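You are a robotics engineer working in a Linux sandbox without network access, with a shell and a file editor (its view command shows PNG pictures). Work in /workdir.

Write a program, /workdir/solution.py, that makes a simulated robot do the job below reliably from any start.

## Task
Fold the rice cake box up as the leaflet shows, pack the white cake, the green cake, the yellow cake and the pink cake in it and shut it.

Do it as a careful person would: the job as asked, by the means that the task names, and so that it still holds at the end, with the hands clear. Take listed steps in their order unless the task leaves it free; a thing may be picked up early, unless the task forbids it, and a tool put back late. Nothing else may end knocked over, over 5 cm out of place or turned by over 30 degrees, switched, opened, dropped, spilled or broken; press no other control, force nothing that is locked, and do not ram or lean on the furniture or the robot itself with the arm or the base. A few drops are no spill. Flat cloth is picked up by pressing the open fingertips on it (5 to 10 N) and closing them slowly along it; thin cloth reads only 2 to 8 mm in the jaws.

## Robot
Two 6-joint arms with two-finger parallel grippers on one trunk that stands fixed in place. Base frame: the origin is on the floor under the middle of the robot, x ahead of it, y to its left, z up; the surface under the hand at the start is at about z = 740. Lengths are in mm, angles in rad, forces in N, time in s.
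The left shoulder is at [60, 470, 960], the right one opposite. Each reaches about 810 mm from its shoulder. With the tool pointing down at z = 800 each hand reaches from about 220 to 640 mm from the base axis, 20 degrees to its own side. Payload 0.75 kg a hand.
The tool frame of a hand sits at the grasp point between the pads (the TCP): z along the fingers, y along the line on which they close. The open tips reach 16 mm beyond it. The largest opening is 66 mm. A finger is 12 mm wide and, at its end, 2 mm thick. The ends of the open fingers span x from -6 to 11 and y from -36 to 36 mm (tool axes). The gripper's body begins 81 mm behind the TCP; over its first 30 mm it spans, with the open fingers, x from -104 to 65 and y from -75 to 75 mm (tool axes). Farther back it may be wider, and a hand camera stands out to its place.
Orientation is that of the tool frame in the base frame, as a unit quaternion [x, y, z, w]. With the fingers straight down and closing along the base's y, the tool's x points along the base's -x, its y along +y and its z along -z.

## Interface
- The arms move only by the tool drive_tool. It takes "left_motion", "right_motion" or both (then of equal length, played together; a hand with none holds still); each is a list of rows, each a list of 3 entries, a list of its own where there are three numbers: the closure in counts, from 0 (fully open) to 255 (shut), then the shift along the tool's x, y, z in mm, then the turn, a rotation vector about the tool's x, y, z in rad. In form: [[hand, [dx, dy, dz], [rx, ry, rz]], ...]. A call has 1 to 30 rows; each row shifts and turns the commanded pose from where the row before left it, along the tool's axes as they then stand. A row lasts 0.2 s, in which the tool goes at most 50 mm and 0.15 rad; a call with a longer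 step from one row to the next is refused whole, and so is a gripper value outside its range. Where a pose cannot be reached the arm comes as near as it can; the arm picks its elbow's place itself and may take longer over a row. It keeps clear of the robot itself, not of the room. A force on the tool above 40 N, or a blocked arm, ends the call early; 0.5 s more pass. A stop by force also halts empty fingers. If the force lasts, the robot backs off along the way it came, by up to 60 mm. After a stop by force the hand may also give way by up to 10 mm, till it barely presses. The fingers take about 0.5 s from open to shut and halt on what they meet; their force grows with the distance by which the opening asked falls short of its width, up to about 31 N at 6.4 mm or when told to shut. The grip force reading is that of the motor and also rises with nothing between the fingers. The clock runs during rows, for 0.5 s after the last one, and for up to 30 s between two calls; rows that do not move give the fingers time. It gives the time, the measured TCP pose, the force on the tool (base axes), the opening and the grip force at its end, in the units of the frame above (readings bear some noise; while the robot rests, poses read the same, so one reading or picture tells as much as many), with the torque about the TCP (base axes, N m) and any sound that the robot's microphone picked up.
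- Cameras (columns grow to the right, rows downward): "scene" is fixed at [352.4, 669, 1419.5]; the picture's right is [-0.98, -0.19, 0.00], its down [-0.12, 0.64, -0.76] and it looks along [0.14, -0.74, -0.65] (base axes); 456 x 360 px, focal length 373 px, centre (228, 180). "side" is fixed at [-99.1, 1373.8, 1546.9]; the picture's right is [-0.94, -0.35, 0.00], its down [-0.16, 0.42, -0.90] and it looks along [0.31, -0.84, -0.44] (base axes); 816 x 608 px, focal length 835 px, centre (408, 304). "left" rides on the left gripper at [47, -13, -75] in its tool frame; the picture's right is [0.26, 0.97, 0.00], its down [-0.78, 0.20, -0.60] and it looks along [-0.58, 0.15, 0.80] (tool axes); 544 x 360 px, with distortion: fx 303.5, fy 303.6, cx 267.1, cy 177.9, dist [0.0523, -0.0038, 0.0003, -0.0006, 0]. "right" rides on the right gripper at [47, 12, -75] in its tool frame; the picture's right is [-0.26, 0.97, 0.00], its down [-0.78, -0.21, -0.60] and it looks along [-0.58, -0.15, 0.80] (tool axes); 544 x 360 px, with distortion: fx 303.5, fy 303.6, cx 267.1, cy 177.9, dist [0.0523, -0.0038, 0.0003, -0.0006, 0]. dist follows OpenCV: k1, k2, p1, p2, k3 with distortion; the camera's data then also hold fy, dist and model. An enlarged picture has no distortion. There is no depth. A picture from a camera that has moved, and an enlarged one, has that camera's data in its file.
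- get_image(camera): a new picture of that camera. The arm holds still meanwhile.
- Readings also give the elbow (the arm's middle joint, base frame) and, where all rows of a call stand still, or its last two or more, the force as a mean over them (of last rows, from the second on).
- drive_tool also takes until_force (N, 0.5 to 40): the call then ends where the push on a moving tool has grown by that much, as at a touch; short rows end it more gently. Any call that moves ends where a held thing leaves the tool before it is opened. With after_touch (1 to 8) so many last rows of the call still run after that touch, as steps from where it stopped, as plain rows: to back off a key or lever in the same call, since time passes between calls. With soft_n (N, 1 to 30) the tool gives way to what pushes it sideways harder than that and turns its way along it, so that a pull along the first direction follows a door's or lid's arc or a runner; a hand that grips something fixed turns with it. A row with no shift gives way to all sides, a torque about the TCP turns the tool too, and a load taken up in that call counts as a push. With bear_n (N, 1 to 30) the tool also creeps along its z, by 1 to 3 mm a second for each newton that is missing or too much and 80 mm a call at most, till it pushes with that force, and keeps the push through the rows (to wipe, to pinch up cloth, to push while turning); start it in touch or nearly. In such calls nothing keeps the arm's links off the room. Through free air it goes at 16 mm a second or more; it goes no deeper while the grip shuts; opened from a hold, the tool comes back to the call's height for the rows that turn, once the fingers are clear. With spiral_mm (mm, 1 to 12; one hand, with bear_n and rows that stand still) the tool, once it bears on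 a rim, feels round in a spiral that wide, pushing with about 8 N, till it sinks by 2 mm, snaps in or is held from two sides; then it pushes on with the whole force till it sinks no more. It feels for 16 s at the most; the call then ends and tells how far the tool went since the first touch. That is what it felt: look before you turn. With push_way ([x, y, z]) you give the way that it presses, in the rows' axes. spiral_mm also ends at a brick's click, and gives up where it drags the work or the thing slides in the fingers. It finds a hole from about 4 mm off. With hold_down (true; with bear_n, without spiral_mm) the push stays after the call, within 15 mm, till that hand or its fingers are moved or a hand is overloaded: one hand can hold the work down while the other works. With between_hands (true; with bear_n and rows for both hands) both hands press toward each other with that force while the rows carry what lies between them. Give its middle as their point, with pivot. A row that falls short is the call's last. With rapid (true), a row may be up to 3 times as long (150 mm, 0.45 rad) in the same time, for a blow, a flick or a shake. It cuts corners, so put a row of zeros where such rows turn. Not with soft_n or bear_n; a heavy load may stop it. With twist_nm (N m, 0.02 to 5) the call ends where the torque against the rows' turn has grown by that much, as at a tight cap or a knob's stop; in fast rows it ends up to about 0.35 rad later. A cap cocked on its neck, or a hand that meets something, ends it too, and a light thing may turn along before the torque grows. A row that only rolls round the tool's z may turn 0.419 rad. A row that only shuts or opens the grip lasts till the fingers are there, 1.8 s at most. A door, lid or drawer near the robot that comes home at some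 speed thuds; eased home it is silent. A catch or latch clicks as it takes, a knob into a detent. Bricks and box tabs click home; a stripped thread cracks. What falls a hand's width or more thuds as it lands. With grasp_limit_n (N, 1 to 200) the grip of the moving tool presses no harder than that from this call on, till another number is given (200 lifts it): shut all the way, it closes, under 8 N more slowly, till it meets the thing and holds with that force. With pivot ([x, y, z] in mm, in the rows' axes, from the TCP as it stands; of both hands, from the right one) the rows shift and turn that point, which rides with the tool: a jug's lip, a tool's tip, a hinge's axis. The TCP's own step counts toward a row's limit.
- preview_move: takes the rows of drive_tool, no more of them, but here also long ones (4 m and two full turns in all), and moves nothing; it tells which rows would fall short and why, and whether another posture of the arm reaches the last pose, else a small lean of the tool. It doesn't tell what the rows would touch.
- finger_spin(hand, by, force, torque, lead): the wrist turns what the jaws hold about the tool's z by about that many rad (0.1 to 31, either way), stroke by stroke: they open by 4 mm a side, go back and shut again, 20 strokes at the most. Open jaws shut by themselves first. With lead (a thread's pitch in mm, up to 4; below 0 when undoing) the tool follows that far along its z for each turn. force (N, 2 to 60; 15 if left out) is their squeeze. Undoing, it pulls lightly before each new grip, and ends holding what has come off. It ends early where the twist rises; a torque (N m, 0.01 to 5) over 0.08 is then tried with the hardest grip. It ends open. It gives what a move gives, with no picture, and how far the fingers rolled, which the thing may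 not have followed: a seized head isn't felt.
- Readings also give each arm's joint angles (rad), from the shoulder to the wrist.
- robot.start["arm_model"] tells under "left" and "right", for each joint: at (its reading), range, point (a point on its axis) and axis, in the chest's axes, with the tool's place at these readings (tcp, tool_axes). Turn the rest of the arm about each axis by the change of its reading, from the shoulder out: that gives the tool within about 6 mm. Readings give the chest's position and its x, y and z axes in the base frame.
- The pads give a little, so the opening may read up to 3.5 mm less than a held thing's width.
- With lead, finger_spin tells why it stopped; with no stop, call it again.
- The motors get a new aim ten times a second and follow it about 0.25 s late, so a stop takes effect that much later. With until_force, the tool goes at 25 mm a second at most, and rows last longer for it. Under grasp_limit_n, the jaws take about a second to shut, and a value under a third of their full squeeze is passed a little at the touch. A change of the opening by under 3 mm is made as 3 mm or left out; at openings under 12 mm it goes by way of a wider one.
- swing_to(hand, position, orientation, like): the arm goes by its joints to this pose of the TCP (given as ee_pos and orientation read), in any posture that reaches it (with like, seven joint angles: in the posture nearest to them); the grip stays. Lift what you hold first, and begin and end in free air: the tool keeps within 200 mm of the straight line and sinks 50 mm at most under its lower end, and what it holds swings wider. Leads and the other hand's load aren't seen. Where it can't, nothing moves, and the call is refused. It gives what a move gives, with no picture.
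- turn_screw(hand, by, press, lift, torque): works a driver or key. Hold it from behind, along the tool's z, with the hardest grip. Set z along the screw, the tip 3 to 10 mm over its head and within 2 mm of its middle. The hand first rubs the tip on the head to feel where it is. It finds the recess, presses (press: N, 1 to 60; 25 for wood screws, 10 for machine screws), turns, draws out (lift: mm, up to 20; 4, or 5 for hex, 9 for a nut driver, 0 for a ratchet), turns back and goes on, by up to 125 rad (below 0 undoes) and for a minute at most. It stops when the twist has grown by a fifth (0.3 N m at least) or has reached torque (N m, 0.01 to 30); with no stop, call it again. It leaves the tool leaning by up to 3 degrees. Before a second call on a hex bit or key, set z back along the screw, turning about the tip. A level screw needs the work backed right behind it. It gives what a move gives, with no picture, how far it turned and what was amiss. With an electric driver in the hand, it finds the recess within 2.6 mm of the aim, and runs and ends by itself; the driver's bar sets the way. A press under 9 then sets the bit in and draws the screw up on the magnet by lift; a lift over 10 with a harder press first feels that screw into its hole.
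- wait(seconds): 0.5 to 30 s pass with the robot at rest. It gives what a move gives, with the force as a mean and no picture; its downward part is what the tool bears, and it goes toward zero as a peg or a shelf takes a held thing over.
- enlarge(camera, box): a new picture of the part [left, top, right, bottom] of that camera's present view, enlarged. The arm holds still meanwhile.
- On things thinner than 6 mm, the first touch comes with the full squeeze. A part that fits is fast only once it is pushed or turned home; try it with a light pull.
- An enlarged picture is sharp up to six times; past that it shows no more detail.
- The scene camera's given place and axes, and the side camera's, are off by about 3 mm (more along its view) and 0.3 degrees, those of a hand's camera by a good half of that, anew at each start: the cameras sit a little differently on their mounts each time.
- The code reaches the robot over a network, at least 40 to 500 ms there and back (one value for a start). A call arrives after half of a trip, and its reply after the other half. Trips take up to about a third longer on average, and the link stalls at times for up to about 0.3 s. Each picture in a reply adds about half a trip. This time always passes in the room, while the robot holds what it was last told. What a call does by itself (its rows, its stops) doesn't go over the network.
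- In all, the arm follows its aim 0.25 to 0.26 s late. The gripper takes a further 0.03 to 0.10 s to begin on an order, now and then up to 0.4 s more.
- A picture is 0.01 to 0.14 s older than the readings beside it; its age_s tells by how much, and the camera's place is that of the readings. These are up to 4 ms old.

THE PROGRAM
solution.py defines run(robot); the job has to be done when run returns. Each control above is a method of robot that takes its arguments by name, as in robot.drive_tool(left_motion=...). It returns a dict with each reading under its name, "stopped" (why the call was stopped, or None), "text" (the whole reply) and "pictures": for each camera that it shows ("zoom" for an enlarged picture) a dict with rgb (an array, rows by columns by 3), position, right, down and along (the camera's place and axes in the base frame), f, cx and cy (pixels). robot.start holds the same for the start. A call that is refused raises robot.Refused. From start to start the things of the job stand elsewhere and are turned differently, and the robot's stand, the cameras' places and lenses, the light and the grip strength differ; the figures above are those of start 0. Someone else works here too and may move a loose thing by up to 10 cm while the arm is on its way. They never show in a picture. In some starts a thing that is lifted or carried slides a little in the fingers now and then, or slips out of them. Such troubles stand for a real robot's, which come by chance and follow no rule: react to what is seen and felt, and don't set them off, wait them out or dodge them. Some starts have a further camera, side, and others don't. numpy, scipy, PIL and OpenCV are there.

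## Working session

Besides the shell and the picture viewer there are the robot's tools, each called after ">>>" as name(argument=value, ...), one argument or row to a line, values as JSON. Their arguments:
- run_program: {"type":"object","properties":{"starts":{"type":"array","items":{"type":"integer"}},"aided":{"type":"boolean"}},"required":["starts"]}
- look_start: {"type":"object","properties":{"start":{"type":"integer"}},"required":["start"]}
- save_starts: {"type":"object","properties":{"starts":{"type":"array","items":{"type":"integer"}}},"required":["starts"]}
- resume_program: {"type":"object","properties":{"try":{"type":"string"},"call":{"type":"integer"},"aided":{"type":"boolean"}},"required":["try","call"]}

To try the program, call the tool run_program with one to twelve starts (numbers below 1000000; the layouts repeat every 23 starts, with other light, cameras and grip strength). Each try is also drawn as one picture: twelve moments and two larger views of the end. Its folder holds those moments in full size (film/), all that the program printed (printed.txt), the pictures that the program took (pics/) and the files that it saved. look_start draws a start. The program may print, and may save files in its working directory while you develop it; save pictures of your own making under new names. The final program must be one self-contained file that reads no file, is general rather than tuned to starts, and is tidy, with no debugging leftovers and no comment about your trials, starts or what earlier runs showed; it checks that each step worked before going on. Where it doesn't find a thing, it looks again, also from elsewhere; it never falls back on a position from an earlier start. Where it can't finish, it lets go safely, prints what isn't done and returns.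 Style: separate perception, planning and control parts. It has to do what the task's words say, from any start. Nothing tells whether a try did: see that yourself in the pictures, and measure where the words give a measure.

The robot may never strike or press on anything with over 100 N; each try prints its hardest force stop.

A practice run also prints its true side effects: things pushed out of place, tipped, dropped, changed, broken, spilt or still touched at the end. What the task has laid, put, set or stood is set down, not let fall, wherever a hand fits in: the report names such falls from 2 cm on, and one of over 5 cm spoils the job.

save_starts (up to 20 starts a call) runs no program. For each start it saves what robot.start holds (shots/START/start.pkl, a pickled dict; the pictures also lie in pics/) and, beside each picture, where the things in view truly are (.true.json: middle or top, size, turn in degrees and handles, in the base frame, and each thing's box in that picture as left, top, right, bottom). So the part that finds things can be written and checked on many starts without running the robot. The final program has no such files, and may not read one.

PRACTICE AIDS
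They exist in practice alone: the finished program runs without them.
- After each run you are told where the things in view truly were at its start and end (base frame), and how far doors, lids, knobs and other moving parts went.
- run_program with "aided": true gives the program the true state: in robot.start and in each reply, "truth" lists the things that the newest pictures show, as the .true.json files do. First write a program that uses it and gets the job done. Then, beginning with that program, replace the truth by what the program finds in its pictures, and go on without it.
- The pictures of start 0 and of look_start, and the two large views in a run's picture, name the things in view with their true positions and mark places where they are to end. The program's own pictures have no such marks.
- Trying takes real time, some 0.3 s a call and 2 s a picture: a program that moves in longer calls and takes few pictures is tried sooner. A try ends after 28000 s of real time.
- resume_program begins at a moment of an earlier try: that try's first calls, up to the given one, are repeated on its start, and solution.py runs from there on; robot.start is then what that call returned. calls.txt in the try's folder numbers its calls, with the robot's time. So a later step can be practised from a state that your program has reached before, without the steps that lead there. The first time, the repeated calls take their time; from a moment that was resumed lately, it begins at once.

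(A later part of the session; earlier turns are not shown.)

```bash
cd /workdir; cat src/p2_perception.py | sed -n 1,584p
```

```text
# ======================================================================================
# Perception
# ======================================================================================

LIT = 3.9
Fit = namedtuple("Fit", "state covariance agree seen")
Match = namedtuple("Match", "panel local normal target reach noise weight")


class Cake(namedtuple("Cake", "x y yaw floor score lean", defaults=(None,))):
    """A cake. If it does not lie as it should, lean is how it is turned about its middle."""

    @property
    def frame(self):
        return frame(turn(UP, self.yaw), (self.x, self.y, self.floor))

    @property
    def middle(self):
        return vec(self.x, self.y, self.floor + CAKE_SIZE[2] / 2)


class Picture:
    """A camera picture as redness, blueness and brightness, all on a log scale."""

    def __init__(self, name, data, q=None):
        self.name, self.q = name, q
        self.focal = vec(data["f"], data.get("fy", data["f"]))
        self.centre = vec(data["cx"], data["cy"]) - 0.5
        self.distortion = data.get("dist", np.zeros(5))
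        R = np.column_stack([data["right"], data["down"], data["along"]])
        self.nominal = self.pose = frame(Rotation.from_matrix(R).as_matrix(), data["position"])
        rgb = cv2.GaussianBlur(data["rgb"].astype("f4"), (0, 0), 0.7) + 12
        self.colour = np.log(np.dstack([rgb[..., 0] / rgb[..., 1], rgb[..., 2] / rgb[..., 1], rgb.mean(axis=2)]))
        self.size = vec(*rgb.shape[1::-1])

    @property
    def eye(self):
        return self.pose[:3, 3]

    def project(self, points):
        """Pixels of the points; those behind or far beside the lens land outside the picture."""
        p = (points - self.eye) @ self.pose[:3, :3]
        depth = np.maximum(p[..., 2], 1e-3)
        x, y = np.clip(p[..., 0] / depth, -3, 3), np.clip(p[..., 1] / depth, -3, 3)
        r2 = np.minimum(x * x + y * y, 4)
        k1, k2, p1, p2, _ = self.distortion
        gain = 1 + k1 * r2 + k2 * r2 * r2
        return self.centre + self.focal * np.stack([x * gain + 2 * p1 * x * y + p2 * (r2 + 2 * x * x),
                                                    y * gain + p1 * (r2 + 2 * y * y) + 2 * p2 * x * y], axis=-1)

    def covers(self, pixels, border=4):
        return np.all((pixels > border) & (pixels < self.size - 1 - border), axis=-1)

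    def shadow(self, points, z):
        """Where the rays through the points meet the level z."""
        rays = points - self.eye
        return (self.eye + rays * ((z - self.eye[2]) / np.minimum(rays[:, 2], -1e-3))[:, None])[:, :2]

    def from_above(self, image, centre, half, step, z):
        """The image laid onto the level z, on a grid of 2 * half + 1 cells indexed by x and y."""
        x, y = np.meshgrid(*(c + step * np.arange(-half, half + 1) for c in centre[:2]), indexing="ij")
        return sample(image, self.project(np.dstack([x, y, np.full(x.shape, z)])))


def sample(image, pixels):
    """The image at a two-dimensional array of pixels, zero outside it."""
    return cv2.remap(image.astype("f4", copy=False), pixels.astype("f4"), None, cv2.INTER_LINEAR)


def block(start, size=6):
    return slice(start, start + size)


class Tracker:
    """Kalman filter over the box's pose, its hinge angles and the errors of the cameras and arms.

    It is fed with the box's edges as the pictures show them. Each arm has errors in its joint
    readings, its camera mount and its foot, and a small one that changes with the posture.
    """

    BOX, ANGLES = block(0), block(6, 14)
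    FIXED = {"scene": block(20), "side": block(26)}
    OFFSET, MOUNT, FOOT, LOCAL = ({"left": block(32 + i), "right": block(56 + i)} for i in (0, 6, 12, 18))
    LOCAL_SPREAD = vec(1.2, 1.2, 1.2, 0.005, 0.005, 0.005)

    def __init__(self, arms):
        self.arms, self.postures, self.fast = arms, {}, set()
        self.state, spread = np.zeros(80), np.full(80, 0.002)
        spread[self.BOX] = 30, 30, 0.2, 0.001, 0.001, 0.2
        for part in self.FIXED.values():
            spread[part] = 3, 3, 4, 0.005, 0.005, 0.005
        for hand in HANDS:
            spread[self.OFFSET[hand]] = 0.02, 0.015, 0.02, 0.05, 0.04, 0.05
            spread[self.MOUNT[hand]] = 1.3, 1.3, 1.3, 0.003, 0.003, 0.003
            spread[self.FOOT[hand]] = 2, 2, 2, 0.004, 0.004, 0.002
            spread[self.LOCAL[hand]] = self.LOCAL_SPREAD
        self.covariance = np.diag(spread ** 2)

    @property
    def box(self):
        x = self.state
        return frame(rotation([x[3], x[4], 0]) @ rotation([0, 0, x[5]]), x[:3] + TABLE * UP)

    @property
    def angles(self):
        return dict(zip(HINGES, np.degrees(self.state[self.ANGLES])))

    @property
    def frames(self):
        return panel_frames(self.box, self.angles)

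    def assume(self, index, value, spread):
        self.covariance[index, :] = self.covariance[:, index] = 0
        self.state[index], self.covariance[index, index] = value, spread ** 2

    def assume_place(self, place, mm, degrees):
        self.assume(0, place[0], mm)
        self.assume(1, place[1], mm)
        self.assume(5, np.radians(place[2]), np.radians(degrees))

    def assume_angle(self, name, angle, spread):
        self.assume(self.ANGLES.start + HINGES.index(name), np.radians(angle), np.radians(spread))

    def make_fast(self, guess):
        """Takes these hinges to stay as they are from now on."""
        for name, (angle, spread) in guess.items():
            self.assume_angle(name, angle, spread / 3)
        self.fast = set(guess)

    def loosen(self, mm, degrees):
        """Allows for the box having shifted and turned, and for its raised panels having given a little."""
        spread = np.zeros(len(self.state))
        spread[[0, 1, 5]] = mm, mm, np.radians(degrees)
        spread[self.ANGLES] = np.radians([1.5 * (abs(a) > 2 and name not in self.fast) for name, a in self.angles.items()])
        self.covariance += np.diag(spread ** 2)

    def note_posture(self, hand, q):
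        """Forgets the arm's posture-bound error as far as the posture has changed."""
        moved = np.linalg.norm((q - self.postures.get(hand, q)) * vec(1.5, 1.5, 1.5, 0.7, 0.7, 0.7))
        kept, part = np.exp(-moved / 0.7), self.LOCAL[hand]
        self.state[part] *= kept
        self.covariance[part, :] *= kept
        self.covariance[:, part] *= kept
        self.covariance[part, part] += np.diag(self.LOCAL_SPREAD ** 2 * (1 - kept ** 2))
        self.postures[hand] = q

    def foot(self, hand):
        x = self.state[self.FOOT[hand]]
        return frame(np.eye(3), x[:3]) @ about(rotation(x[3:]), self.arms[hand].shoulder)

    def tool(self, hand, q):
        """Where the tool truly is at these joint readings."""
        offset, local = self.state[self.OFFSET[hand]], self.state[self.LOCAL[hand]]
        return self.foot(hand) @ self.arms[hand].forward(q + offset) @ nudge(local)

    def readings(self, hand, tool, bend):
        """The joint readings at which the tool truly is there, or as near as it can come."""
        arm = self.arms[hand]
        T = inverse(self.foot(hand)) @ tool @ inverse(nudge(self.state[self.LOCAL[hand]]))
        q = wrap(arm.solve(T[:3, 3], T[:3, :3], bend)[0] - self.state[self.OFFSET[hand]])
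        return np.clip(q, arm.limits[:, 0] + 0.02, arm.limits[:, 1] - 0.02)

    def place(self, picture):
        """Corrects the picture's camera pose; gives the camera's twist for each state entry."""
        moves, name = np.zeros((len(self.state), 6)), picture.name
        if name in self.FIXED:
            lens = self.FIXED[name]
            picture.pose = picture.nominal @ nudge(self.state[lens])
        else:
            arm, lens, tool = self.arms[name], self.MOUNT[name], self.tool(name, picture.q)
            picture.pose = tool @ inverse(arm.forward(picture.q)) @ picture.nominal @ nudge(self.state[lens])
            _, points, directions = arm.chain(picture.q + self.state[self.OFFSET[name]])
            moves[self.OFFSET[name]] = np.hstack([np.cross(points, directions), directions])
            moves[self.FOOT[name]] = twists(np.eye(3), arm.shoulder)
            moves[self.LOCAL[name]] = twists(tool[:3, :3], tool[:3, 3])
        moves[lens] = twists(picture.pose[:3, :3], picture.eye)
        return moves

    def jacobian(self, picture, frames, panel, points, normal):
        """The points' pixels, and how far each state entry moves them along the normals."""
        moves = -self.place(picture)
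        moves[self.BOX] = twists(np.eye(3), frames[0, :3, 3])
        for row, (T, name) in enumerate(zip(frames[1:], HINGES), self.ANGLES.start):
            axis = T[:3, :3] @ PANELS[name].axis
            moves[row] = np.r_[np.cross(apply(T, PANELS[name].pivot), axis), axis]
        pixels = picture.project(points)
        slope = np.stack([dot(picture.project(points + 0.1 * d) - pixels, normal) / 0.1 for d in np.eye(3)], axis=1)
        J = np.hstack([slope, np.cross(points, slope)]) @ moves.T
        J[:, self.ANGLES] *= MOVED_BY[panel]
        return pixels, J

    def match(self, picture, frames, limit):
        """Looks for each expected edge across itself; gives the finds and how many could be seen."""
        self.place(picture)
        edges = silhouette(picture.eye, frames)
        pixels = picture.project(edges.point)
        tangent = picture.project(edges.point + edges.along) - pixels
        scale = picture.focal[0] / np.maximum((edges.point - picture.eye) @ picture.pose[:3, 2], 1)
        usable = picture.covers(pixels) & (np.linalg.norm(tangent, axis=1) > 0.25 * scale)
        if usable.sum() < 5:
            return None, 0
        edges = Silhouette(*(a[usable] for a in edges))
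        pixels, tangent, scale = pixels[usable], unit(tangent[usable]), scale[usable]
        normal = tangent[:, ::-1] * vec(-1, 1)
        normal *= np.sign(dot(normal, picture.project(edges.point + edges.across) - pixels))[:, None]
        J = self.jacobian(picture, frames, edges.panel, edges.point, normal)[1]
        reach = np.clip(3 * np.sqrt(dot(J @ self.covariance, J)) + 1.5, 2.5, limit)
        offset, strength, lit = strongest_edges(picture, pixels, tangent, normal, reach, edges.on_table)
        noise = np.hypot(0.5, np.where(edges.on_table, 0.3, 1.2) * scale)
        weight = np.where(edges.on_table, 1, 0.5 if limit < 15 else 0.1)
        found = (edges.panel, edges.local, normal, pixels + normal * offset[:, None], reach, noise, weight)
        return Match(*(a[strength > 1] for a in found)), float(weight[lit].sum())

    def fit(self, pictures, rounds=7):
        """The update that these pictures would give; the filter itself is left as it was."""
        prior, prior_weight = self.state.copy(), np.linalg.inv(self.covariance)
        for limit in np.maximum(2.5, 50 * 0.55 ** np.arange(rounds)):
            frames = self.frames
            matches, seen = zip(*(self.match(picture, frames, limit) for picture in pictures))
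            for iteration in range(3):
                weight, pull, agree = prior_weight.copy(), prior_weight @ (self.state - prior), 0.0
                frames = self.frames
                for picture, m in zip(pictures, matches):
                    if m is None or len(m.panel) < 5:
                        continue
                    points = apply_each(frames[m.panel], m.local)
                    pixels, J = self.jacobian(picture, frames, m.panel, points, m.normal)
                    miss = dot(pixels - m.target, m.normal)
                    spread = np.maximum(m.noise, m.reach / 4 * 0.65 ** iteration)
                    trust = 0.5 * m.weight / (1 + (miss / spread) ** 2) ** 2 / spread ** 2
                    weight += (J.T * trust) @ J
                    pull += (J.T * trust) @ miss
                    agree += m.weight[np.abs(miss) < 1.5 * m.noise].sum()
                self.state = self.state - np.linalg.solve(weight, pull)
        covariance = np.linalg.inv(weight)
        state, self.state = self.state, prior
        return Fit(state, (covariance + covariance.T) / 2, agree, sum(seen))

    def update(self, pictures, guesses=({},)):
        """Takes in the pictures if the box is where it is expected.

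        Each guess maps hinges to an angle and its spread; the one that fits best is taken.
        """
        state, covariance = self.state, self.covariance

        def fitted(guess, moved=None):
            self.state, self.covariance = state.copy(), covariance.copy()
            if moved:
                self.assume_place((*moved.state[:2], np.degrees(moved.state[5])), 3, 1.5)
            for name, (angle, spread) in guess.items():
                self.assume_angle(name, angle, spread)
            return self.fit(pictures)

        def merit(fit):
            return fit.agree - 0.4 * fit.seen

        best = max(map(fitted, guesses), key=merit)
        if np.linalg.norm((best.state - state)[[0, 1, 5]] * (1, 1, 150)) > 9:
            best = max(best, *(fitted(guess, best) for guess in guesses), key=merit)
        good = best.agree >= max(25, 0.45 * best.seen)
        self.state, self.covariance = best[:2] if good else (state, covariance)
        for picture in pictures:
            self.place(picture)
        return good


def strongest_edges(picture, pixels, tangent, normal, reach, on_table):
    """Offset and strength of the best edge along each normal, and whether the place is lit.

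    Card is redder than the table; against other card only its brightness differs.
    """
    width = 3 if reach.max() > 6 else 2
    offsets = np.arange(-np.ceil(reach.max()) - width, np.ceil(reach.max()) + width + 0.1)
    lines = pixels[:, None] + normal[:, None] * offsets[None, :, None]
    profile = sum(sample(picture.colour, lines + tangent[:, None] * side) for side in (-2, 0, 2)) / 3
    sums = np.cumsum(np.pad(profile, ((0, 0), (1, 0), (0, 0))), axis=1)
    at = np.arange(width, len(offsets) - width)
    offsets = offsets[at]
    inner, outer = (sums[:, at] - sums[:, at - width]) / width, (sums[:, at + width + 1] - sums[:, at + 1]) / width
    lit = (inner[..., 2] > LIT) & (outer[..., 2] > LIT) & picture.covers(lines[:, at], width)
    step = inner - outer
    strength = lit * np.where(on_table[:, None], step[..., 0] / 0.05, np.abs(step[..., 2]) / 0.08)
    nearness = (1 - 0.35 * np.abs(offsets) / reach[:, None]) * (np.abs(offsets) <= reach[:, None])
    best, rows = np.argmax(np.minimum(strength, 3 + 0.1 * strength) * nearness, axis=1), np.arange(len(pixels))
    for _ in range(3):
        best = np.clip(best, 1, len(offsets) - 2)
        before, here, after = (strength[rows, best + i] for i in (-1, 0, 1))
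        peak = offsets[best] + np.clip(0.5 * (after - before) / np.maximum(2 * here - before - after, 1e-6), -1, 1)
        best = best + np.argmax([before, here + 1e-6, after], axis=0) - 1
    return peak, here, lit[:, len(offsets) // 2]


def search_box(pictures, angles, centre, reach, headings, step=4.0):
    """The place within reach of centre where the box's outline best fits the pictures."""
    size, cells = int(350 / step), int(reach / step)
< truncated lines 298-324 >
...lour of the table round the box, or None where too little of it shows."""
    edges = silhouette(picture.eye, frames)
    pixels = picture.project((edges.point + 15 * edges.across)[edges.on_table])
    pixels = pixels[picture.covers(pixels)].astype(int)
    colours = picture.colour[pixels[:, 1], pixels[:, 0]]
    colours = colours[colours[:, 2] > LIT + 0.4]
    return np.median(colours, axis=0) if len(colours) >= 50 else None


def bare_table(picture, table):
    """The pixels that show the table."""
    red, blue, light = np.moveaxis(cv2.GaussianBlur(picture.colour, (0, 0), 1.0) - table, 2, 0)
    mask = ((np.abs(red) < 0.04) & (np.abs(blue) < 0.055) & (light > -0.6) & (light < 0.3)).astype("u1")
    mask = cv2.morphologyEx(mask, cv2.MORPH_OPEN, np.ones((5, 5), "u1"))
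    return cv2.morphologyEx(mask, cv2.MORPH_CLOSE, np.ones((3, 3), "u1"))


def cake_evidence(picture, table, name):
    """+1 where a pixel has the colour of the cake's top, -1 where it has not, 0 where it is too dark to tell."""
    red, blue, _ = np.moveaxis(picture.colour - table, 2, 0)
    member = {
        "white": (blue > 0.02) & (red > 0.0) & (red < 0.17) & (red < 0.06 + 2 * blue),
        "green": (blue < -0.075) & (red < 0.07),
        "yellow": (red > 0.075) & (blue < -0.04 - 1.3 * red),
        "pink": (red > 0.18) & (blue > 0.05) & (red < 0.25 + 2.2 * blue),
    }[name]
    lit = picture.colour[..., 2] > (LIT + 0.4 if name == "white" else LIT)
    return np.where(member, 1.0, -1.0) * lit


def cake_template(picture, centre, yaw, top, step, size):
    """A cake as the camera sees it at the level of its top: +1 on the top, -1 round the whole cake.

    The flower and the sides, which take on the colour of what lies about, count for nothing.
    """
    radius, flower = 4.0, 12.0

    def depth_within(levels):
        corners = np.array(list(itertools.product((-0.5, 0.5), (-0.5, 0.5), levels)))
        corners = corners * (vec(*CAKE_SIZE) - 2 * radius) - radius / 2 * UP
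        points = picture.shadow(corners @ turn(UP, yaw).T + vec(*centre[:2], top), top)
        hull = cv2.convexHull(np.round(((points - centre[:2]) / step + size)[:, ::-1] * 16).clip(-1e5, 1e5).astype("i4"))
        outside = cv2.fillConvexPoly(np.ones((2 * size + 1, 2 * size + 1), "u1"), hull, 0, shift=4)
        return radius - (cv2.distanceTransform(outside, cv2.DIST_L2, 5) + 0.5 * outside) * step

    from_middle = np.hypot(*(np.indices((2 * size + 1, 2 * size + 1)) - size)) * step
    within, depth = (depth_within([0]) > 0) & (from_middle > flower), depth_within([-1.2, 0])
    around = (depth <= 0) & (depth > -10)
    return (within / max(within.sum(), 1) - around / max(around.sum(), 1)).astype("f4") / 2


def search_cake(views, name, centre, floor, reach, step, yaws):
    """The cake's best place near centre in views of (picture, table colour); its score is 1 at most."""
    size, cells, top = int(80 / step), int(reach / step), floor + CAKE_SIZE[2]
    maps = [picture.from_above(cake_evidence(picture, table, name), centre, size + cells, step, top)
            for picture, table in views]
    finds = []
    for yaw in yaws:
        scores = np.array([
            cv2.matchTemplate(evidence, cake_template(picture, centre, yaw, top, step, size), cv2.TM_CCORR)
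            for (picture, _), evidence in zip(views, maps)])
        cell = np.unravel_index(scores.sum(axis=0).argmax(), scores.shape[1:])
        each = scores[:, cell[0], cell[1]]
        finds.append((each.sum(), Cake(*(centre[:2] + (vec(*cell) - cells) * step), yaw, floor, each.max())))
    return max(finds)[1]


def cake_faces():
    """Points spread evenly over a cake's faces, and the faces' normals."""
    half, points, normals = vec(*CAKE_SIZE) / 2 - 0.7, [], []
    for axis, side in itertools.product(range(3), (-1, 1)):
        ticks = [h * (np.arange(count) * 2 + 1 - count) / count for h, count in zip(half, (5, 5, 3))]
        ticks[axis] = [side * half[axis]]
        points += itertools.product(*ticks)
        normals += [side * np.eye(3)[axis]] * (len(points) - len(normals))
    return np.array(points), np.array(normals)


def cake_edges():
    """Five points on each of a cake's rounded edges, and the normals of the two faces that meet there."""
    half, points, normals = vec(*CAKE_SIZE) / 2 - 1.1, [], []
    for axis, one, other in itertools.product(range(3), (-1, 1), (-1, 1)):
        along, *across = np.roll(np.eye(3), -axis, axis=0)
        normals.append([one * across[0], other * across[1]])
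        points.append(half * (sum(normals[-1]) + np.linspace(-0.7, 0.7, 5)[:, None] * along))
    return np.array(points), np.array(normals)


class CakeMatcher:
    """Rates poses of a cake by how its faces cover its colour, and its edges those, in one view."""

    FACES, EDGES = cake_faces(), cake_edges()

    def __init__(self, picture, table, name, near):
        self.picture, self.scale = picture, picture.focal[0] / np.linalg.norm(near - picture.eye)
        own, *others = (cake_evidence(picture, table, cake) for cake in sorted(CAKES, key=lambda cake: cake != name))
        self.colours = np.dstack([own > 0, (own < 0) & (np.max(others, axis=0) < 1)]).astype("f4")
        down, right = np.gradient(cv2.GaussianBlur(picture.colour, (0, 0), 0.6 * self.scale) * self.scale, axis=(0, 1))
        xx, xy, yy = ((a * b) @ vec(4, 4, 1) for a, b in ((right, right), (right, down), (down, down)))
        self.slopes = (np.dstack([xx - yy, 2 * xy]) / (xx + yy + 0.035 ** 2)[..., None]).astype("f4")

    def rate(self, middles, R, blur):
        colours, slopes = (cv2.GaussianBlur(a, (0, 0), mm * self.scale) for a, mm in ((self.colours, 2), (self.slopes, blur)))
        eye, turned = (unit(self.picture.eye - middles)[:, None] @ R)[:, 0], R.transpose(0, 2, 1)
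        points, normals = self.FACES
        shown, lacking = np.moveaxis(sample(colours, self.picture.project(points @ turned + middles[:, None])), 2, 0)
        upward = np.clip(R[:, 2] @ normals.T, 0, 1)
        faces = np.maximum(eye @ normals.T, 0) * (shown - lacking * (0.1 + upward ** 2))
        points, normals = self.EDGES
        pixels = self.picture.project(points @ turned[:, None] + middles[:, None, None])
        x, y = np.moveaxis(pixels[:, :, -1] - pixels[:, :, 0], 2, 0)
        slope = sample(slopes, pixels.reshape(len(R), -1, 2)).reshape(pixels.shape).mean(axis=2)
        across = (slope[..., 0] * (y * y - x * x) - slope[..., 1] * 2 * x * y) / (np.hypot(x, y) + 1e-6) / self.scale
        facing = np.einsum("nk,eik->nei", eye, normals).max(axis=2)
        return faces.sum(axis=1) / 60 + (np.clip(facing / 0.2, 0, 1) * (across - 0.25 * np.hypot(x, y) / self.scale)).sum(axis=1) / 200


def fit_cake(views, name, near):
    """The cake in any pose near this point. Poses of every kind are improved by chance, and the worst weeded out."""
    matchers, random = [CakeMatcher(picture, table, name, near) for picture, table in views], np.random.default_rng(0)
    R = np.array([turn(UP, yaw) @ turn(V, tilt) for tilt in range(0, 91, 15) for yaw in range(0, 360, 12)])
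    middles = np.tile(near, (len(R), 1))
    for share in 0.85 ** np.arange(18):
        steps = random.normal(size=(len(R), 1600 // len(R), 6)) * share * vec(14, 14, 14, 0.15, 0.15, 0.15)
        steps *= np.linspace(0, 1, steps.shape[1])[:, None] ** 0.5
        tried = (middles[:, None] + steps[..., :3]).reshape(-1, 3)
        turned = Rotation.from_rotvec(steps[..., 3:].reshape(-1, 3)).as_matrix() @ R.repeat(steps.shape[1], axis=0)
        score = np.mean([matcher.rate(tried, turned, 0.8 + 3 * share) for matcher in matchers], axis=0)
        score -= np.linalg.norm(tried - near, axis=1) > 55
        best = score.reshape(len(R), -1).argmax(axis=1) + np.arange(len(R)) * steps.shape[1]
        best = best[np.argsort(-score[best])[:int(210 * min(1, 1.6 * share) ** 2) + 1]]
        middles, R = tried[best], turned[best]
    return Cake(*middles[0, :2], 0.0, middles[0, 2] - CAKE_SIZE[2] / 2, score.max(), R[0])


def flower_up(views, cake):
    """The cake turned over if need be, so that its top is the one of its large faces that bears the flower."""
    def facing(picture, side):
        return side * cake.lean[:, 2] @ unit(picture.eye - cake.middle)

    def redness(picture, side, radii):
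        rings = [(r * cosd(a), r * sind(a), side * CAKE_SIZE[2] / 2) for r in radii for a in range(0, 360, 10)]
        return sample(picture.colour[..., 0], picture.project(rings @ cake.lean.T + cake.middle)[None]).mean()

    looks = sorted(((facing(picture, side), side, redness(picture, side, (3, 5, 7, 9)) - redness(picture, side, (15, 17)))
                    for picture, _ in views for side in (1, -1)), reverse=True)[:2]
    side = np.sign(sum(facing ** 2 * side * np.clip(contrast - 0.06, -0.06, 0.1) for facing, side, contrast in looks))
    return cake._replace(lean=cake.lean * vec(1, side or 1, side or 1))


class Room:
    """The obstacles on the table: whatever no picture shows to be clear, and the robot's stand."""

    CORNER, CELL, SHAPE = vec(0, -700, TABLE), 10.0, (95, 140, 40)
    EDGE, UNSEEN = 210.0, 110.0

    def __init__(self):
        self.cells = self.CORNER + self.CELL * np.moveaxis(np.indices(self.SHAPE, "f4"), 0, -1)
        self.heights = np.full(self.SHAPE[:2], self.UNSEEN)
        self.measure([])

    def carve(self, views, frames, cakes):
        """Finds the height of every place from views of (picture, table colour) of the flat blank."""
        levels = self.cells[:, :, ::2]
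        clear = np.zeros(levels.shape[:3], bool)
        for picture, table in views:
            pixels = picture.project(levels).reshape(len(levels), -1, 2)
            clear |= (sample(bare_table(picture, table), pixels) > 0.9).reshape(clear.shape)
        heights = np.where(clear.any(axis=2), clear.argmax(axis=2), levels.shape[2]) * 2 * self.CELL
        ground = self.cells[:, :, 0]
        from_blank = apply(inverse(frames[0]), ground.reshape(-1, 3))
        blank = sum(in_polygon(panel.outline, from_blank) for panel in PANELS.values()).reshape(heights.shape)
        heights[ndimage.binary_dilation(blank) | (ground[..., 0] < self.EDGE)] = 0
        heights *= ndimage.binary_opening(heights > 0, np.ones((3, 3)))
        board = np.linalg.norm(ground[..., :2] - np.mean([cake[:2] for cake in cakes], axis=0), axis=2) < 185
        self.heights = np.where(board, np.minimum(heights, BOARD_THICKNESS + 8), heights)
        self.measure(cakes)

    def measure(self, cakes, points=np.zeros((0, 3))):
        """Works out the distance from every cell to the nearest obstacle, these cakes and points included."""
        solid = self.cells[..., 2] < TABLE + self.heights[..., None]
        solid[tuple(np.clip(np.round((points - self.CORNER) / self.CELL), 0, vec(*self.SHAPE) - 1).astype(int).T)] = True
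        solid |= np.all((self.cells >= STAND_LOW - 4) & (self.cells <= STAND_HIGH), axis=-1)
        for cake in cakes:
            near = np.linalg.norm(self.cells[..., :2] - cake[:2], axis=-1) < 32
            solid |= near & (self.cells[..., 2] < cake.floor + CAKE_SIZE[2])
        self.distance = ndimage.distance_transform_edt(~solid, sampling=self.CELL).astype("f4")

    def clearance(self, points):
        cells = np.moveaxis((points - self.CORNER) / self.CELL, -1, 0)
        return ndimage.map_coordinates(self.distance, cells, order=1, mode="nearest") - 2

    def raised(self, x, y):
        return self.heights[tuple(np.round((vec(x, y) - self.CORNER[:2]) / self.CELL).astype(int))] > 0


class Eyes:
    """Takes pictures and finds the box and the cakes in them."""

    def __init__(self, link, tracker):
        self.link, self.tracker = link, tracker
        start = link.reading["pictures"]
        self.fixed = {name: Picture(name, start[name]) for name in Tracker.FIXED if name in start}
        self.mounts = {hand: inverse(tracker.arms[hand].forward(link.joints(hand))) @ Picture(hand, start[hand]).pose
                       for hand in HANDS}
        self.table = {}

    def picture(self, name, centre=None, half=300.0):
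        """A new picture; a fixed camera's is enlarged round centre, if that is given."""
        if name in self.fixed and centre is not None:
            whole = self.fixed[name]
            depth = max((centre - whole.eye) @ whole.pose[:3, 2], 1)
            extent = whole.size * min(0.5, whole.focal[0] * half / depth / whole.size[0])
            middle = np.clip(whole.project(centre), extent, whole.size - extent)
            box = [int(round(v)) for v in (*(middle - extent), *(middle + extent))]
            picture = Picture(name, self.link.call("enlarge", camera=name, box=box)["pictures"]["zoom"])
        else:
            picture = Picture(name, self.link.call("get_image", camera=name)["pictures"][name])
        if name in HANDS:
            picture.q = self.link.joints(name)
            self.tracker.note_posture(name, picture.q)
        self.tracker.place(picture)
        return picture

    def pictures(self, names, half=300.0):
        centre = edge_points(self.tracker.frames).mean(axis=0)
        return [self.picture(name, centre, half) for name in names]

    def track(self, pictures, guesses=({},)):
        """Follows the box into these pictures; tells whether it was found."""
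        if not self.tracker.update(pictures, guesses):
            return False
        for picture in pictures:
            colour = table_colour(picture, self.tracker.frames)
            if colour is not None:
                self.table.setdefault(picture.name, []).append(colour)
        return True

    def search(self, pictures, centre, reach, headings, guesses=({},)):
        """Finds the box anew; tells whether it was found."""
        before = place_of(self.tracker.box)
        angles = {**self.tracker.angles, **{name: angle for name, (angle, _) in guesses[0].items()}}
        self.tracker.assume_place(search_box(pictures, angles, centre, reach, headings), 6, 2)
        found = self.track(pictures, guesses)
        if not found:
            self.tracker.assume_place(before, 10, 4)
        return found

    def views(self, pictures):
        """The pictures whose camera's table colour is known, each with that colour."""
        for picture in pictures:
            self.tracker.place(picture)
        return [(p, np.median(self.table[p.name], axis=0)) for p in pictures if p.name in self.table]

    def find_cake(self, name, pictures, centre, reach, floor_at):
        """The cake within reach of centre, or None; floor_at(x, y) tells what it would lie on."""
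        views, centre = self.views(pictures), vec(*centre[:2])
        cake = search_cake(views, name, centre, floor_at(*centre), reach, 3.0, (0, 30, 60))
        for reach, step, yaws in ((24, 2.0, np.arange(-45, 45, 9)), (6, 1.0, np.arange(-9, 10, 3))):
            cake = search_cake(views, name, vec(*cake[:2]), floor_at(*cake[:2]), reach, step, cake.yaw + yaws)
        return cake if cake.score > 0.5 else None
```

```bash
cd /workdir; sed -n 1,75p src/p3_planning.py; grep -n "^class \|^def " src/p3_planning.py
```

```text
# ======================================================================================
# Planning: the ways to work the box, in its own frame
# ======================================================================================

Aim = namedtuple("Aim", "tip R gap load", defaults=(OPEN, np.zeros(6)))
Aim.__doc__ = "The middle between the fingertips, the tool's axes, the opening asked and the wrench to exert."


def pressing(force, at=np.zeros(3)):
    """The wrench of a downward force that acts this far from the middle between the fingertips."""
    return np.r_[-force * UP, np.cross(at, -force * UP)]


def carried(aim, T):
    R = T[:3, :3]
    return Aim(apply(T, aim.tip), R @ aim.R, aim.gap, np.r_[R @ aim.load[:3], R @ aim.load[3:]])


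def shifted(aim, shift):
    return aim._replace(tip=aim.tip + shift)


def backed(aim, distance):
    return shifted(aim, -distance * aim.R[:, 2])


def flipped(R, flip):
    return R * vec(flip, flip, 1)


def aim_of(tool):
    return Aim(apply(tool, TIP), tool[:3, :3])


def tool_of(aim, flip=1):
    return frame(flipped(aim.R, flip), aim.tip - aim.R @ TIP)


def ray(angle):
    """A direction in the u-z plane, counted from the front upwards."""
    return vec(-cosd(angle), sind(angle))


class Crease:
    """A spot on a panel's crease, the way from there to the panel's edge, and how far that is."""

    def __init__(self, panel, u, v, out, width):
        self.panel, self.hinge, self.out, self.width = panel, vec(u, v, CARD / 2), out, width

    def lift(self, angles):
        """How far the spot has risen with the panels that bear it."""
        parent = panel_frames(np.eye(4), angles)[NAMES.index(PANELS[self.panel].parent)]
        return max(0.0, apply(parent, self.hinge)[2] - CARD / 2)

    def ray(self, angle):
        return cosd(angle) * self.out + sind(angle) * UP

    def tool(self, lean):
        return axes(-self.ray(90 + lean), self.ray(lean))

    def pinch(self, angle, radius, gap):
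        return Aim(self.hinge + radius * self.ray(angle), self.tool(angle - 90), gap)

    def way_in(self, angle):
        """Over the standing panel, close to its edge, and round it."""
        return [self.pinch(angle, radius, 42.0) for radius in (82, 59, 26)]


def creases():
    spots = {"front": Crease("front", -78.3, 10, -U, 49.3), "flap": Crease("flap", 283.5, 0, U, 40.8)}
    for sign, word in ((1, "left"), (-1, "right")):
        side, ear, wing = word + " side", word + " back ear", word + " wing"
        spots[side] = Crease(side, 5, sign * 86.5, sign * V, 49.3)
11:def pressing(force, at=np.zeros(3)):
16:def carried(aim, T):
21:def shifted(aim, shift):
25:def backed(aim, distance):
29:def flipped(R, flip):
33:def aim_of(tool):
37:def tool_of(aim, flip=1):
41:def ray(angle):
46:class Crease:
71:def creases():
85:class Way:
97:class Straddle(Way):
158:def front_is_up(angles):
163:def flap_is_in(angles):
169:def spring_back(fold):
174:class EarRoll(Way):
200:def front_edge(angles, tilt=0.0):
206:class FrontWork(Way):
234:class FrontCurl(FrontWork):
263:class FrontTuck(FrontWork):
286:class TipBack(Way):
304:class Slide(Way):
328:def nearest_slot(place):
332:def free_slot(taken):
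342:def cake_grip(centre, yaw, pitch):
348:class Pick(Way):
359:class Place(Way):
383:class Closing(Way):
459:def viewpoint(mount, eye, target):
466:def ball_centres(tcp, R, balls):
470:def joint_path(start, goal):
481:class Planner:
```

```bash
cd /workdir; cat dev/exp3.py; cat dev/harness.py
```

```text
"""practice only: drops cakes on purpose to get pictures of odd poses"""
from harness import *
import harness,copy
def sample_views(job,name,tag):
    t=S.truth[name+' cake'];c=vec(*t['centre'])
    pics=[job.view_from_above(c,a) for a in (-60,0,60)]
    pics+=[job.eyes.picture(n,c,150) for n in job.eyes.fixed]
    truth={n:dict(S.truth[n+' cake']) for n in CAKES}
    views=job.eyes.views(pics)
    for p,_ in views: p.rgb=p.rgb.copy()
    pickle.dump((views,truth,job.tracker.frames),open(f'sample_{tag}.pkl','wb'));log('sample',tag,name,truth[name]['centre'],truth[name]['tilt'])
def drop(job,name,target,rng,mode):
    job.find_cake(name);picks=[p for p in job.picks(name) if p.hand=='right']
    if not picks: return False
    way=min(picks,key=lambda p:abs(p.pitch-13));hand=job.hands['right']
    if not job.pick_up(name,way,True): return False
    ang=rng.uniform(0,360);r={'stack':rng.uniform(5,22),'lean':rng.uniform(26,42),'side':0}[mode]
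    here=job.cakes[name];T=here.frame.copy();T[:2,3]=vec(*target[:2])+r*vec(cosd(ang),sind(ang));T[:3,:3]=turn(UP,rng.uniform(-40,40))@T[:3,:3]
    aim=way.keys['right'][2]._replace(gap=0.0)
    if mode=='side':
        aim=carried(aim,about(turn(aim.R[:,1],(1 if np.cross(aim.R[:,1],aim.R[:,2])[2]>0 else -1)*-(way.pitch+40)),aim.tip))
    with suppress(Stopped):
        hand.frame=T;hand.go(shifted(aim,12*UP),step=20,laden=True)
    hand.grip(OPEN);hand.go(backed(hand.aim,60));job.eyes.picture('scene');job.eyes.picture('right');return True
def drops(robot):
    job=Job(robot);S.job=job;job.survey();rng=np.random.default_rng(int(abs(robot.start['right_ee_pos'][0])*10))
    a,b,c,d=rng.permutation(CAKES);job.park('left')
    if drop(job,a,job.cakes[b],rng,rng.choice(['stack','lean','lean'])): sample_views(job,a,'a')
    if drop(job,c,job.cakes[d],rng,'lean') if rng.random()<.5 else drop(job,c,job.cakes[c],rng,'side'): sample_views(job,c,'c')
"""wraps the program with logs, overlays and stage pickles"""
import os
for k in('OMP_NUM_THREADS','OPENBLAS_NUM_THREADS'): os.environ[k]='1'
import sys,pickle,glob,time,traceback,types
sys.path.insert(0,'/workdir/dev')
import numpy as np, cv2
cv2.setNumThreads(1)
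import program as P
from program import *
LOG=None;S=types.SimpleNamespace(job=None,truth={},fresh=set())
def fmt(x):
    if isinstance(x,np.ndarray): return '['+' '.join(f'{v:.1f}' if abs(v)<30 else f'{v:.0f}' for v in x.ravel())+']'
    if isinstance(x,(float,np.floating)): return f'{x:.1f}'
    return str(x)
def log(*a):
    global LOG
    LOG=LOG or open('log.txt','a');print(getattr(S.job.link,'count',0) if S.job else 0,*map(fmt,a),file=LOG,flush=True)
SHORT={'front':'F','top':'T','inner':'I','back':'B','lid':'L','flap':'Fl','left side':'sL','right side':'sR','left front ear':'feL','right front ear':'feR','left back ear':'beL','right back ear':'beR','left wing':'wL','right wing':'wR'}
TRUTH={'front':'front wall','top':'wall top','inner':'inner wall','back':'back wall','flap':'lid flap','left wing':'left lid wing','right wing':'right lid wing'}
def true_angles(): return {n:S.truth['rice cake box '+TRUTH.get(n,n)]['now'] for n in HINGES if 'rice cake box '+TRUTH.get(n,n) in S.truth}
def wrapm(cls,name):
    def deco(f):
        old=getattr(cls,name);setattr(cls,name,lambda *a,**k:f(old,*a,**k))
    return deco
@wrapm(Link,'call')
def _(old,s,name,**k):
    r=old(s,name,**k);s.count=getattr(s,'count',0)+1
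    t=r.get('truth')
    if name in('drive_tool','swing_to'): S.fresh=set()
    elif t:
        for x in (t['things'] if isinstance(t,dict) else t): S.truth[x['name']]=x;S.fresh.add(x['name'])
    if r.get('stopped'): log('STOP',r['stopped'][:150],[np.round(r[h+'_wrist_force']).tolist() for h in HANDS])
    for line in r['text'].split('\n'):
        if 'heard' in line or 'short' in line or 'reach' in line: log('  >>',line[:200])
    if name=='swing_to': log('swing',k['hand'],np.degrees(k['like']).round(),np.degrees(s.joints(k['hand'])).round())
    return r
@wrapm(Picture,'__init__')
def _(old,s,name,data,q=None):
    old(s,name,data,q);s.rgb=data['rgb'];s.n=getattr(S.job.link,'count',0) if S.job else 0
def overlay(pic,frames,tag=''):
    im=np.ascontiguousarray(pic.rgb[...,::-1]).copy();e=silhouette(pic.eye,frames)
    for p,t in zip(pic.project(e.point),e.on_table):
        if pic.covers(p,0): cv2.circle(im,(int(p[0]*16),int(p[1]*16)),12,(0,0,255) if t else (255,0,0),-1,cv2.LINE_AA,4)
    cv2.imwrite(f'v{pic.n:04d}_{pic.name}{tag}.jpg',im)
@wrapm(Tracker,'fit')
def _(old,s,*a,**k):
    f=old(s,*a,**k);S.fits.append(f'{f.agree:.0f}/{f.seen:.0f}');return f
S.fits=[]
def state_text(tr):
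    ta=true_angles();a=tr.angles;b=S.truth.get('rice cake box');p=place_of(tr.box);s=fmt(p)
    if b and 'rice cake box' in S.fresh:
        d=p-vec(*b['centre'][:2],b['yaw']+90);d[2]=(d[2]+180)%360-180;s+=' err'+fmt(d.round())+(f" tilt{b['tilt']}" if b['tilt'] else '')
    for n in HINGES:
        t=ta.get(n) if 'rice cake box '+TRUTH.get(n,n) in S.fresh else None
        if abs(a[n])>1.5 or abs(t or 0)>1.5:
            old=S.shown.get(n)
            if old is None or abs(old-a[n])>2.5 or (t is not None and abs(t-a[n])>3):
                s+=f' {SHORT[n]}={a[n]:.0f}'+('' if t is None else f'({t:.0f})');S.shown[n]=a[n]
    return s
S.shown={}
@wrapm(Eyes,'track')
def _(old,s,pictures,guesses=({},)):
    S.fits=[];ok=old(s,pictures,guesses)
    for p in pictures: overlay(p,s.tracker.frames,'' if ok else '_X')
    log('look' if ok else 'LOST',''.join(p.name[:1] if p.name in HANDS else p.name[:2].upper() for p in pictures),','.join(S.fits),state_text(s.tracker));return ok
@wrapm(Eyes,'find_cake')
def _(old,s,name,pictures,centre,reach,floor_at):
    c=old(s,name,pictures,centre,reach,floor_at);t=S.truth.get(name+' cake')
    log('cake',name,len(pictures),reach,'none' if c is None else f'{c.x:.0f} {c.y:.0f} y{c.yaw:.0f} f{c.floor-740:.0f} s{c.score:.2f}',
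        '' if not t else f"true {t['centre']} {t['yaw']} t{t['tilt']}" if c is None else f"err {c.x-t['centre'][0]:.0f} {c.y-t['centre'][1]:.0f} {c.floor+15-t['centre'][2]:.0f} y{(c.yaw-t['yaw']+45)%90-45:.0f} t{t['tilt']}");return c
@wrapm(Planner,'route')
def _(old,s,*agenda):
    t=time.process_time();r=old(s,*agenda);log('route',r[0],'->',r[-1],len(r),f'{time.process_time()-t:.0f}s');return r
@wrapm(Workplace,'reach_for')
def _(old,s,plan,names):
    log('reach',type(plan.way).__name__,f'm={plan.margin:.0f}',' '.join(f'{h[0]}{p.flip:+d}{p.bend:+d}' for h,p in plan.postures.items()));ok=old(s,plan,names)
    if not ok: log('NOT AS PLANNED')
    return ok
def fingers(h):
    T=inverse(h.frame)@h.tool;return f'A/B {fmt(apply(T,[0,-h.flip*h.gap/2,16]))} {fmt(apply(T,[0,h.flip*h.gap/2,16]))} gap {h.gap} F {fmt(h.frame[:3,:3].T@h.force)} q {np.degrees(h.link.joints(h.name)).round().astype(int).tolist()}'
@wrapm(Stroke,'seat')
def _(old,s):
    old(s);s.trace=[];log('seated',f'{s.way.angle:.0f} d={s.way.depth:.0f} lift={s.way.lift:.0f}'+' HOOK'*bool(s.way.hooked),fingers(s.hand))
@wrapm(Stroke,'push')
def _(old,s,*a,**k):
    old(s,*a,**k);s.trace.append(f'{s.lean:.0f}:{s.hand.gap:.0f}/{s.hand.squeeze:.0f}/{s.hand.force[2]:.0f}')
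@wrapm(Stroke,'follow')
def _(old,s,*a,**k):
    old(s,*a,**k);s.trace.append(f'{s.lean:.0f}={s.hand.gap:.0f}/{s.hand.squeeze:.0f}/{s.hand.force[2]:.0f}')
for _n in('pry','fold'):
    @wrapm(Stroke,_n)
    def _(old,s,*a,_n=_n):
        r=old(s,*a);log(_n,f'{r:.0f}',' '.join(s.trace));return r
@wrapm(Hand,'grip')
def _(old,s,gap,*a,**k):
    old(s,gap,*a,**k)
    if gap==0: log('gripped',s.name[0],fingers(s),s.squeeze)
def room_picture(job):
    h=job.room.heights;im=cv2.applyColorMap(np.clip(h*1.2,0,255).astype('u1'),cv2.COLORMAP_JET);im[h==0]=0
    im=cv2.resize(im,None,fx=4,fy=4,interpolation=cv2.INTER_NEAREST)
    for p in edge_points(job.tracker.frames): cv2.circle(im,(int((p[1]+705)*.4),int((p[0]+5)*.4)),0,(255,255,255),-1)
    for c in job.cakes.values(): cv2.circle(im,(int((c.y+705)*.4),int((c.x+5)*.4)),10,(0,255,255),1)
    cv2.imwrite('room.png',im[::-1,::-1])
def save(job,number):
    robot,reading,agenda=job.link.robot,job.link.reading,job.agenda;job.link.robot=None;job.agenda=[];job.link.reading={k:v for k,v in reading.items() if k!='pictures'}
    keep=job.room.cells,job.room.distance,job.eyes.fixed;job.room.cells=job.room.distance=None
    job.eyes.fixed={n:Picture.__new__(Picture) for n in keep[2]}
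    for n,p in keep[2].items(): job.eyes.fixed[n].__dict__={k:v for k,v in p.__dict__.items() if k not in('rgb','colour')}
    pickle.dump((job,number),open(f"stage{number:02d}_c{getattr(job.link,'count',0)}_t{S.time:.1f}.pkl",'wb'))
    job.link.robot,job.link.reading,job.agenda=robot,reading,agenda;job.room.cells,job.room.distance,job.eyes.fixed=keep
def load(path,robot=None):
    job,number=pickle.load(open(path,'rb'));job.link.robot=robot;job.room.cells=Room().cells
    job.__dict__.setdefault("packed",{});job.tracker.__dict__.setdefault("fast",set());job.room.measure(job.loose_cakes());S.job=job;return job,number
def run(robot,until=99,stage=None,at=None):
    if stage:
        job,first=load(glob.glob('/workdir/runs/'+stage)[0],robot);first=at or first
    else: job,first=Job(robot),0
    S.job=job;steps=job.steps();t0=time.process_time()
    for number,(what,step,_) in list(enumerate(steps))[first:until]:
        S.time=job.link.reading['time_s'];log('=====',number,what,f't={S.time:.0f} cpu={time.process_time()-t0:.0f}')
        if number: save(job,number)
        job.agenda=[task for _,_,task in steps[number:] if task]
        def logged():
            try: step()
            except (Failure,Stopped) as trouble: log('TROUBLE',trouble);raise
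        try:
            trouble=job.carry_out(logged)
            if trouble: log('GIVEN UP',trouble);print('GIVEN UP at',number,trouble);return
        except Exception:
            log(traceback.format_exc());print('CRASH at',number,traceback.format_exc().splitlines()[-1]);return
        if number==0: room_picture(job)
    S.time=job.link.reading['time_s'];save(job,number+1);log('END',f't={S.time:.0f} cpu={time.process_time()-t0:.0f}');print('END')
@wrapm(Hand,'release')
def _(old,s,*a,**k):
    if getattr(S,'verbose',False): log('  release',s.name[0],fingers(s))
    return old(s,*a,**k)
```

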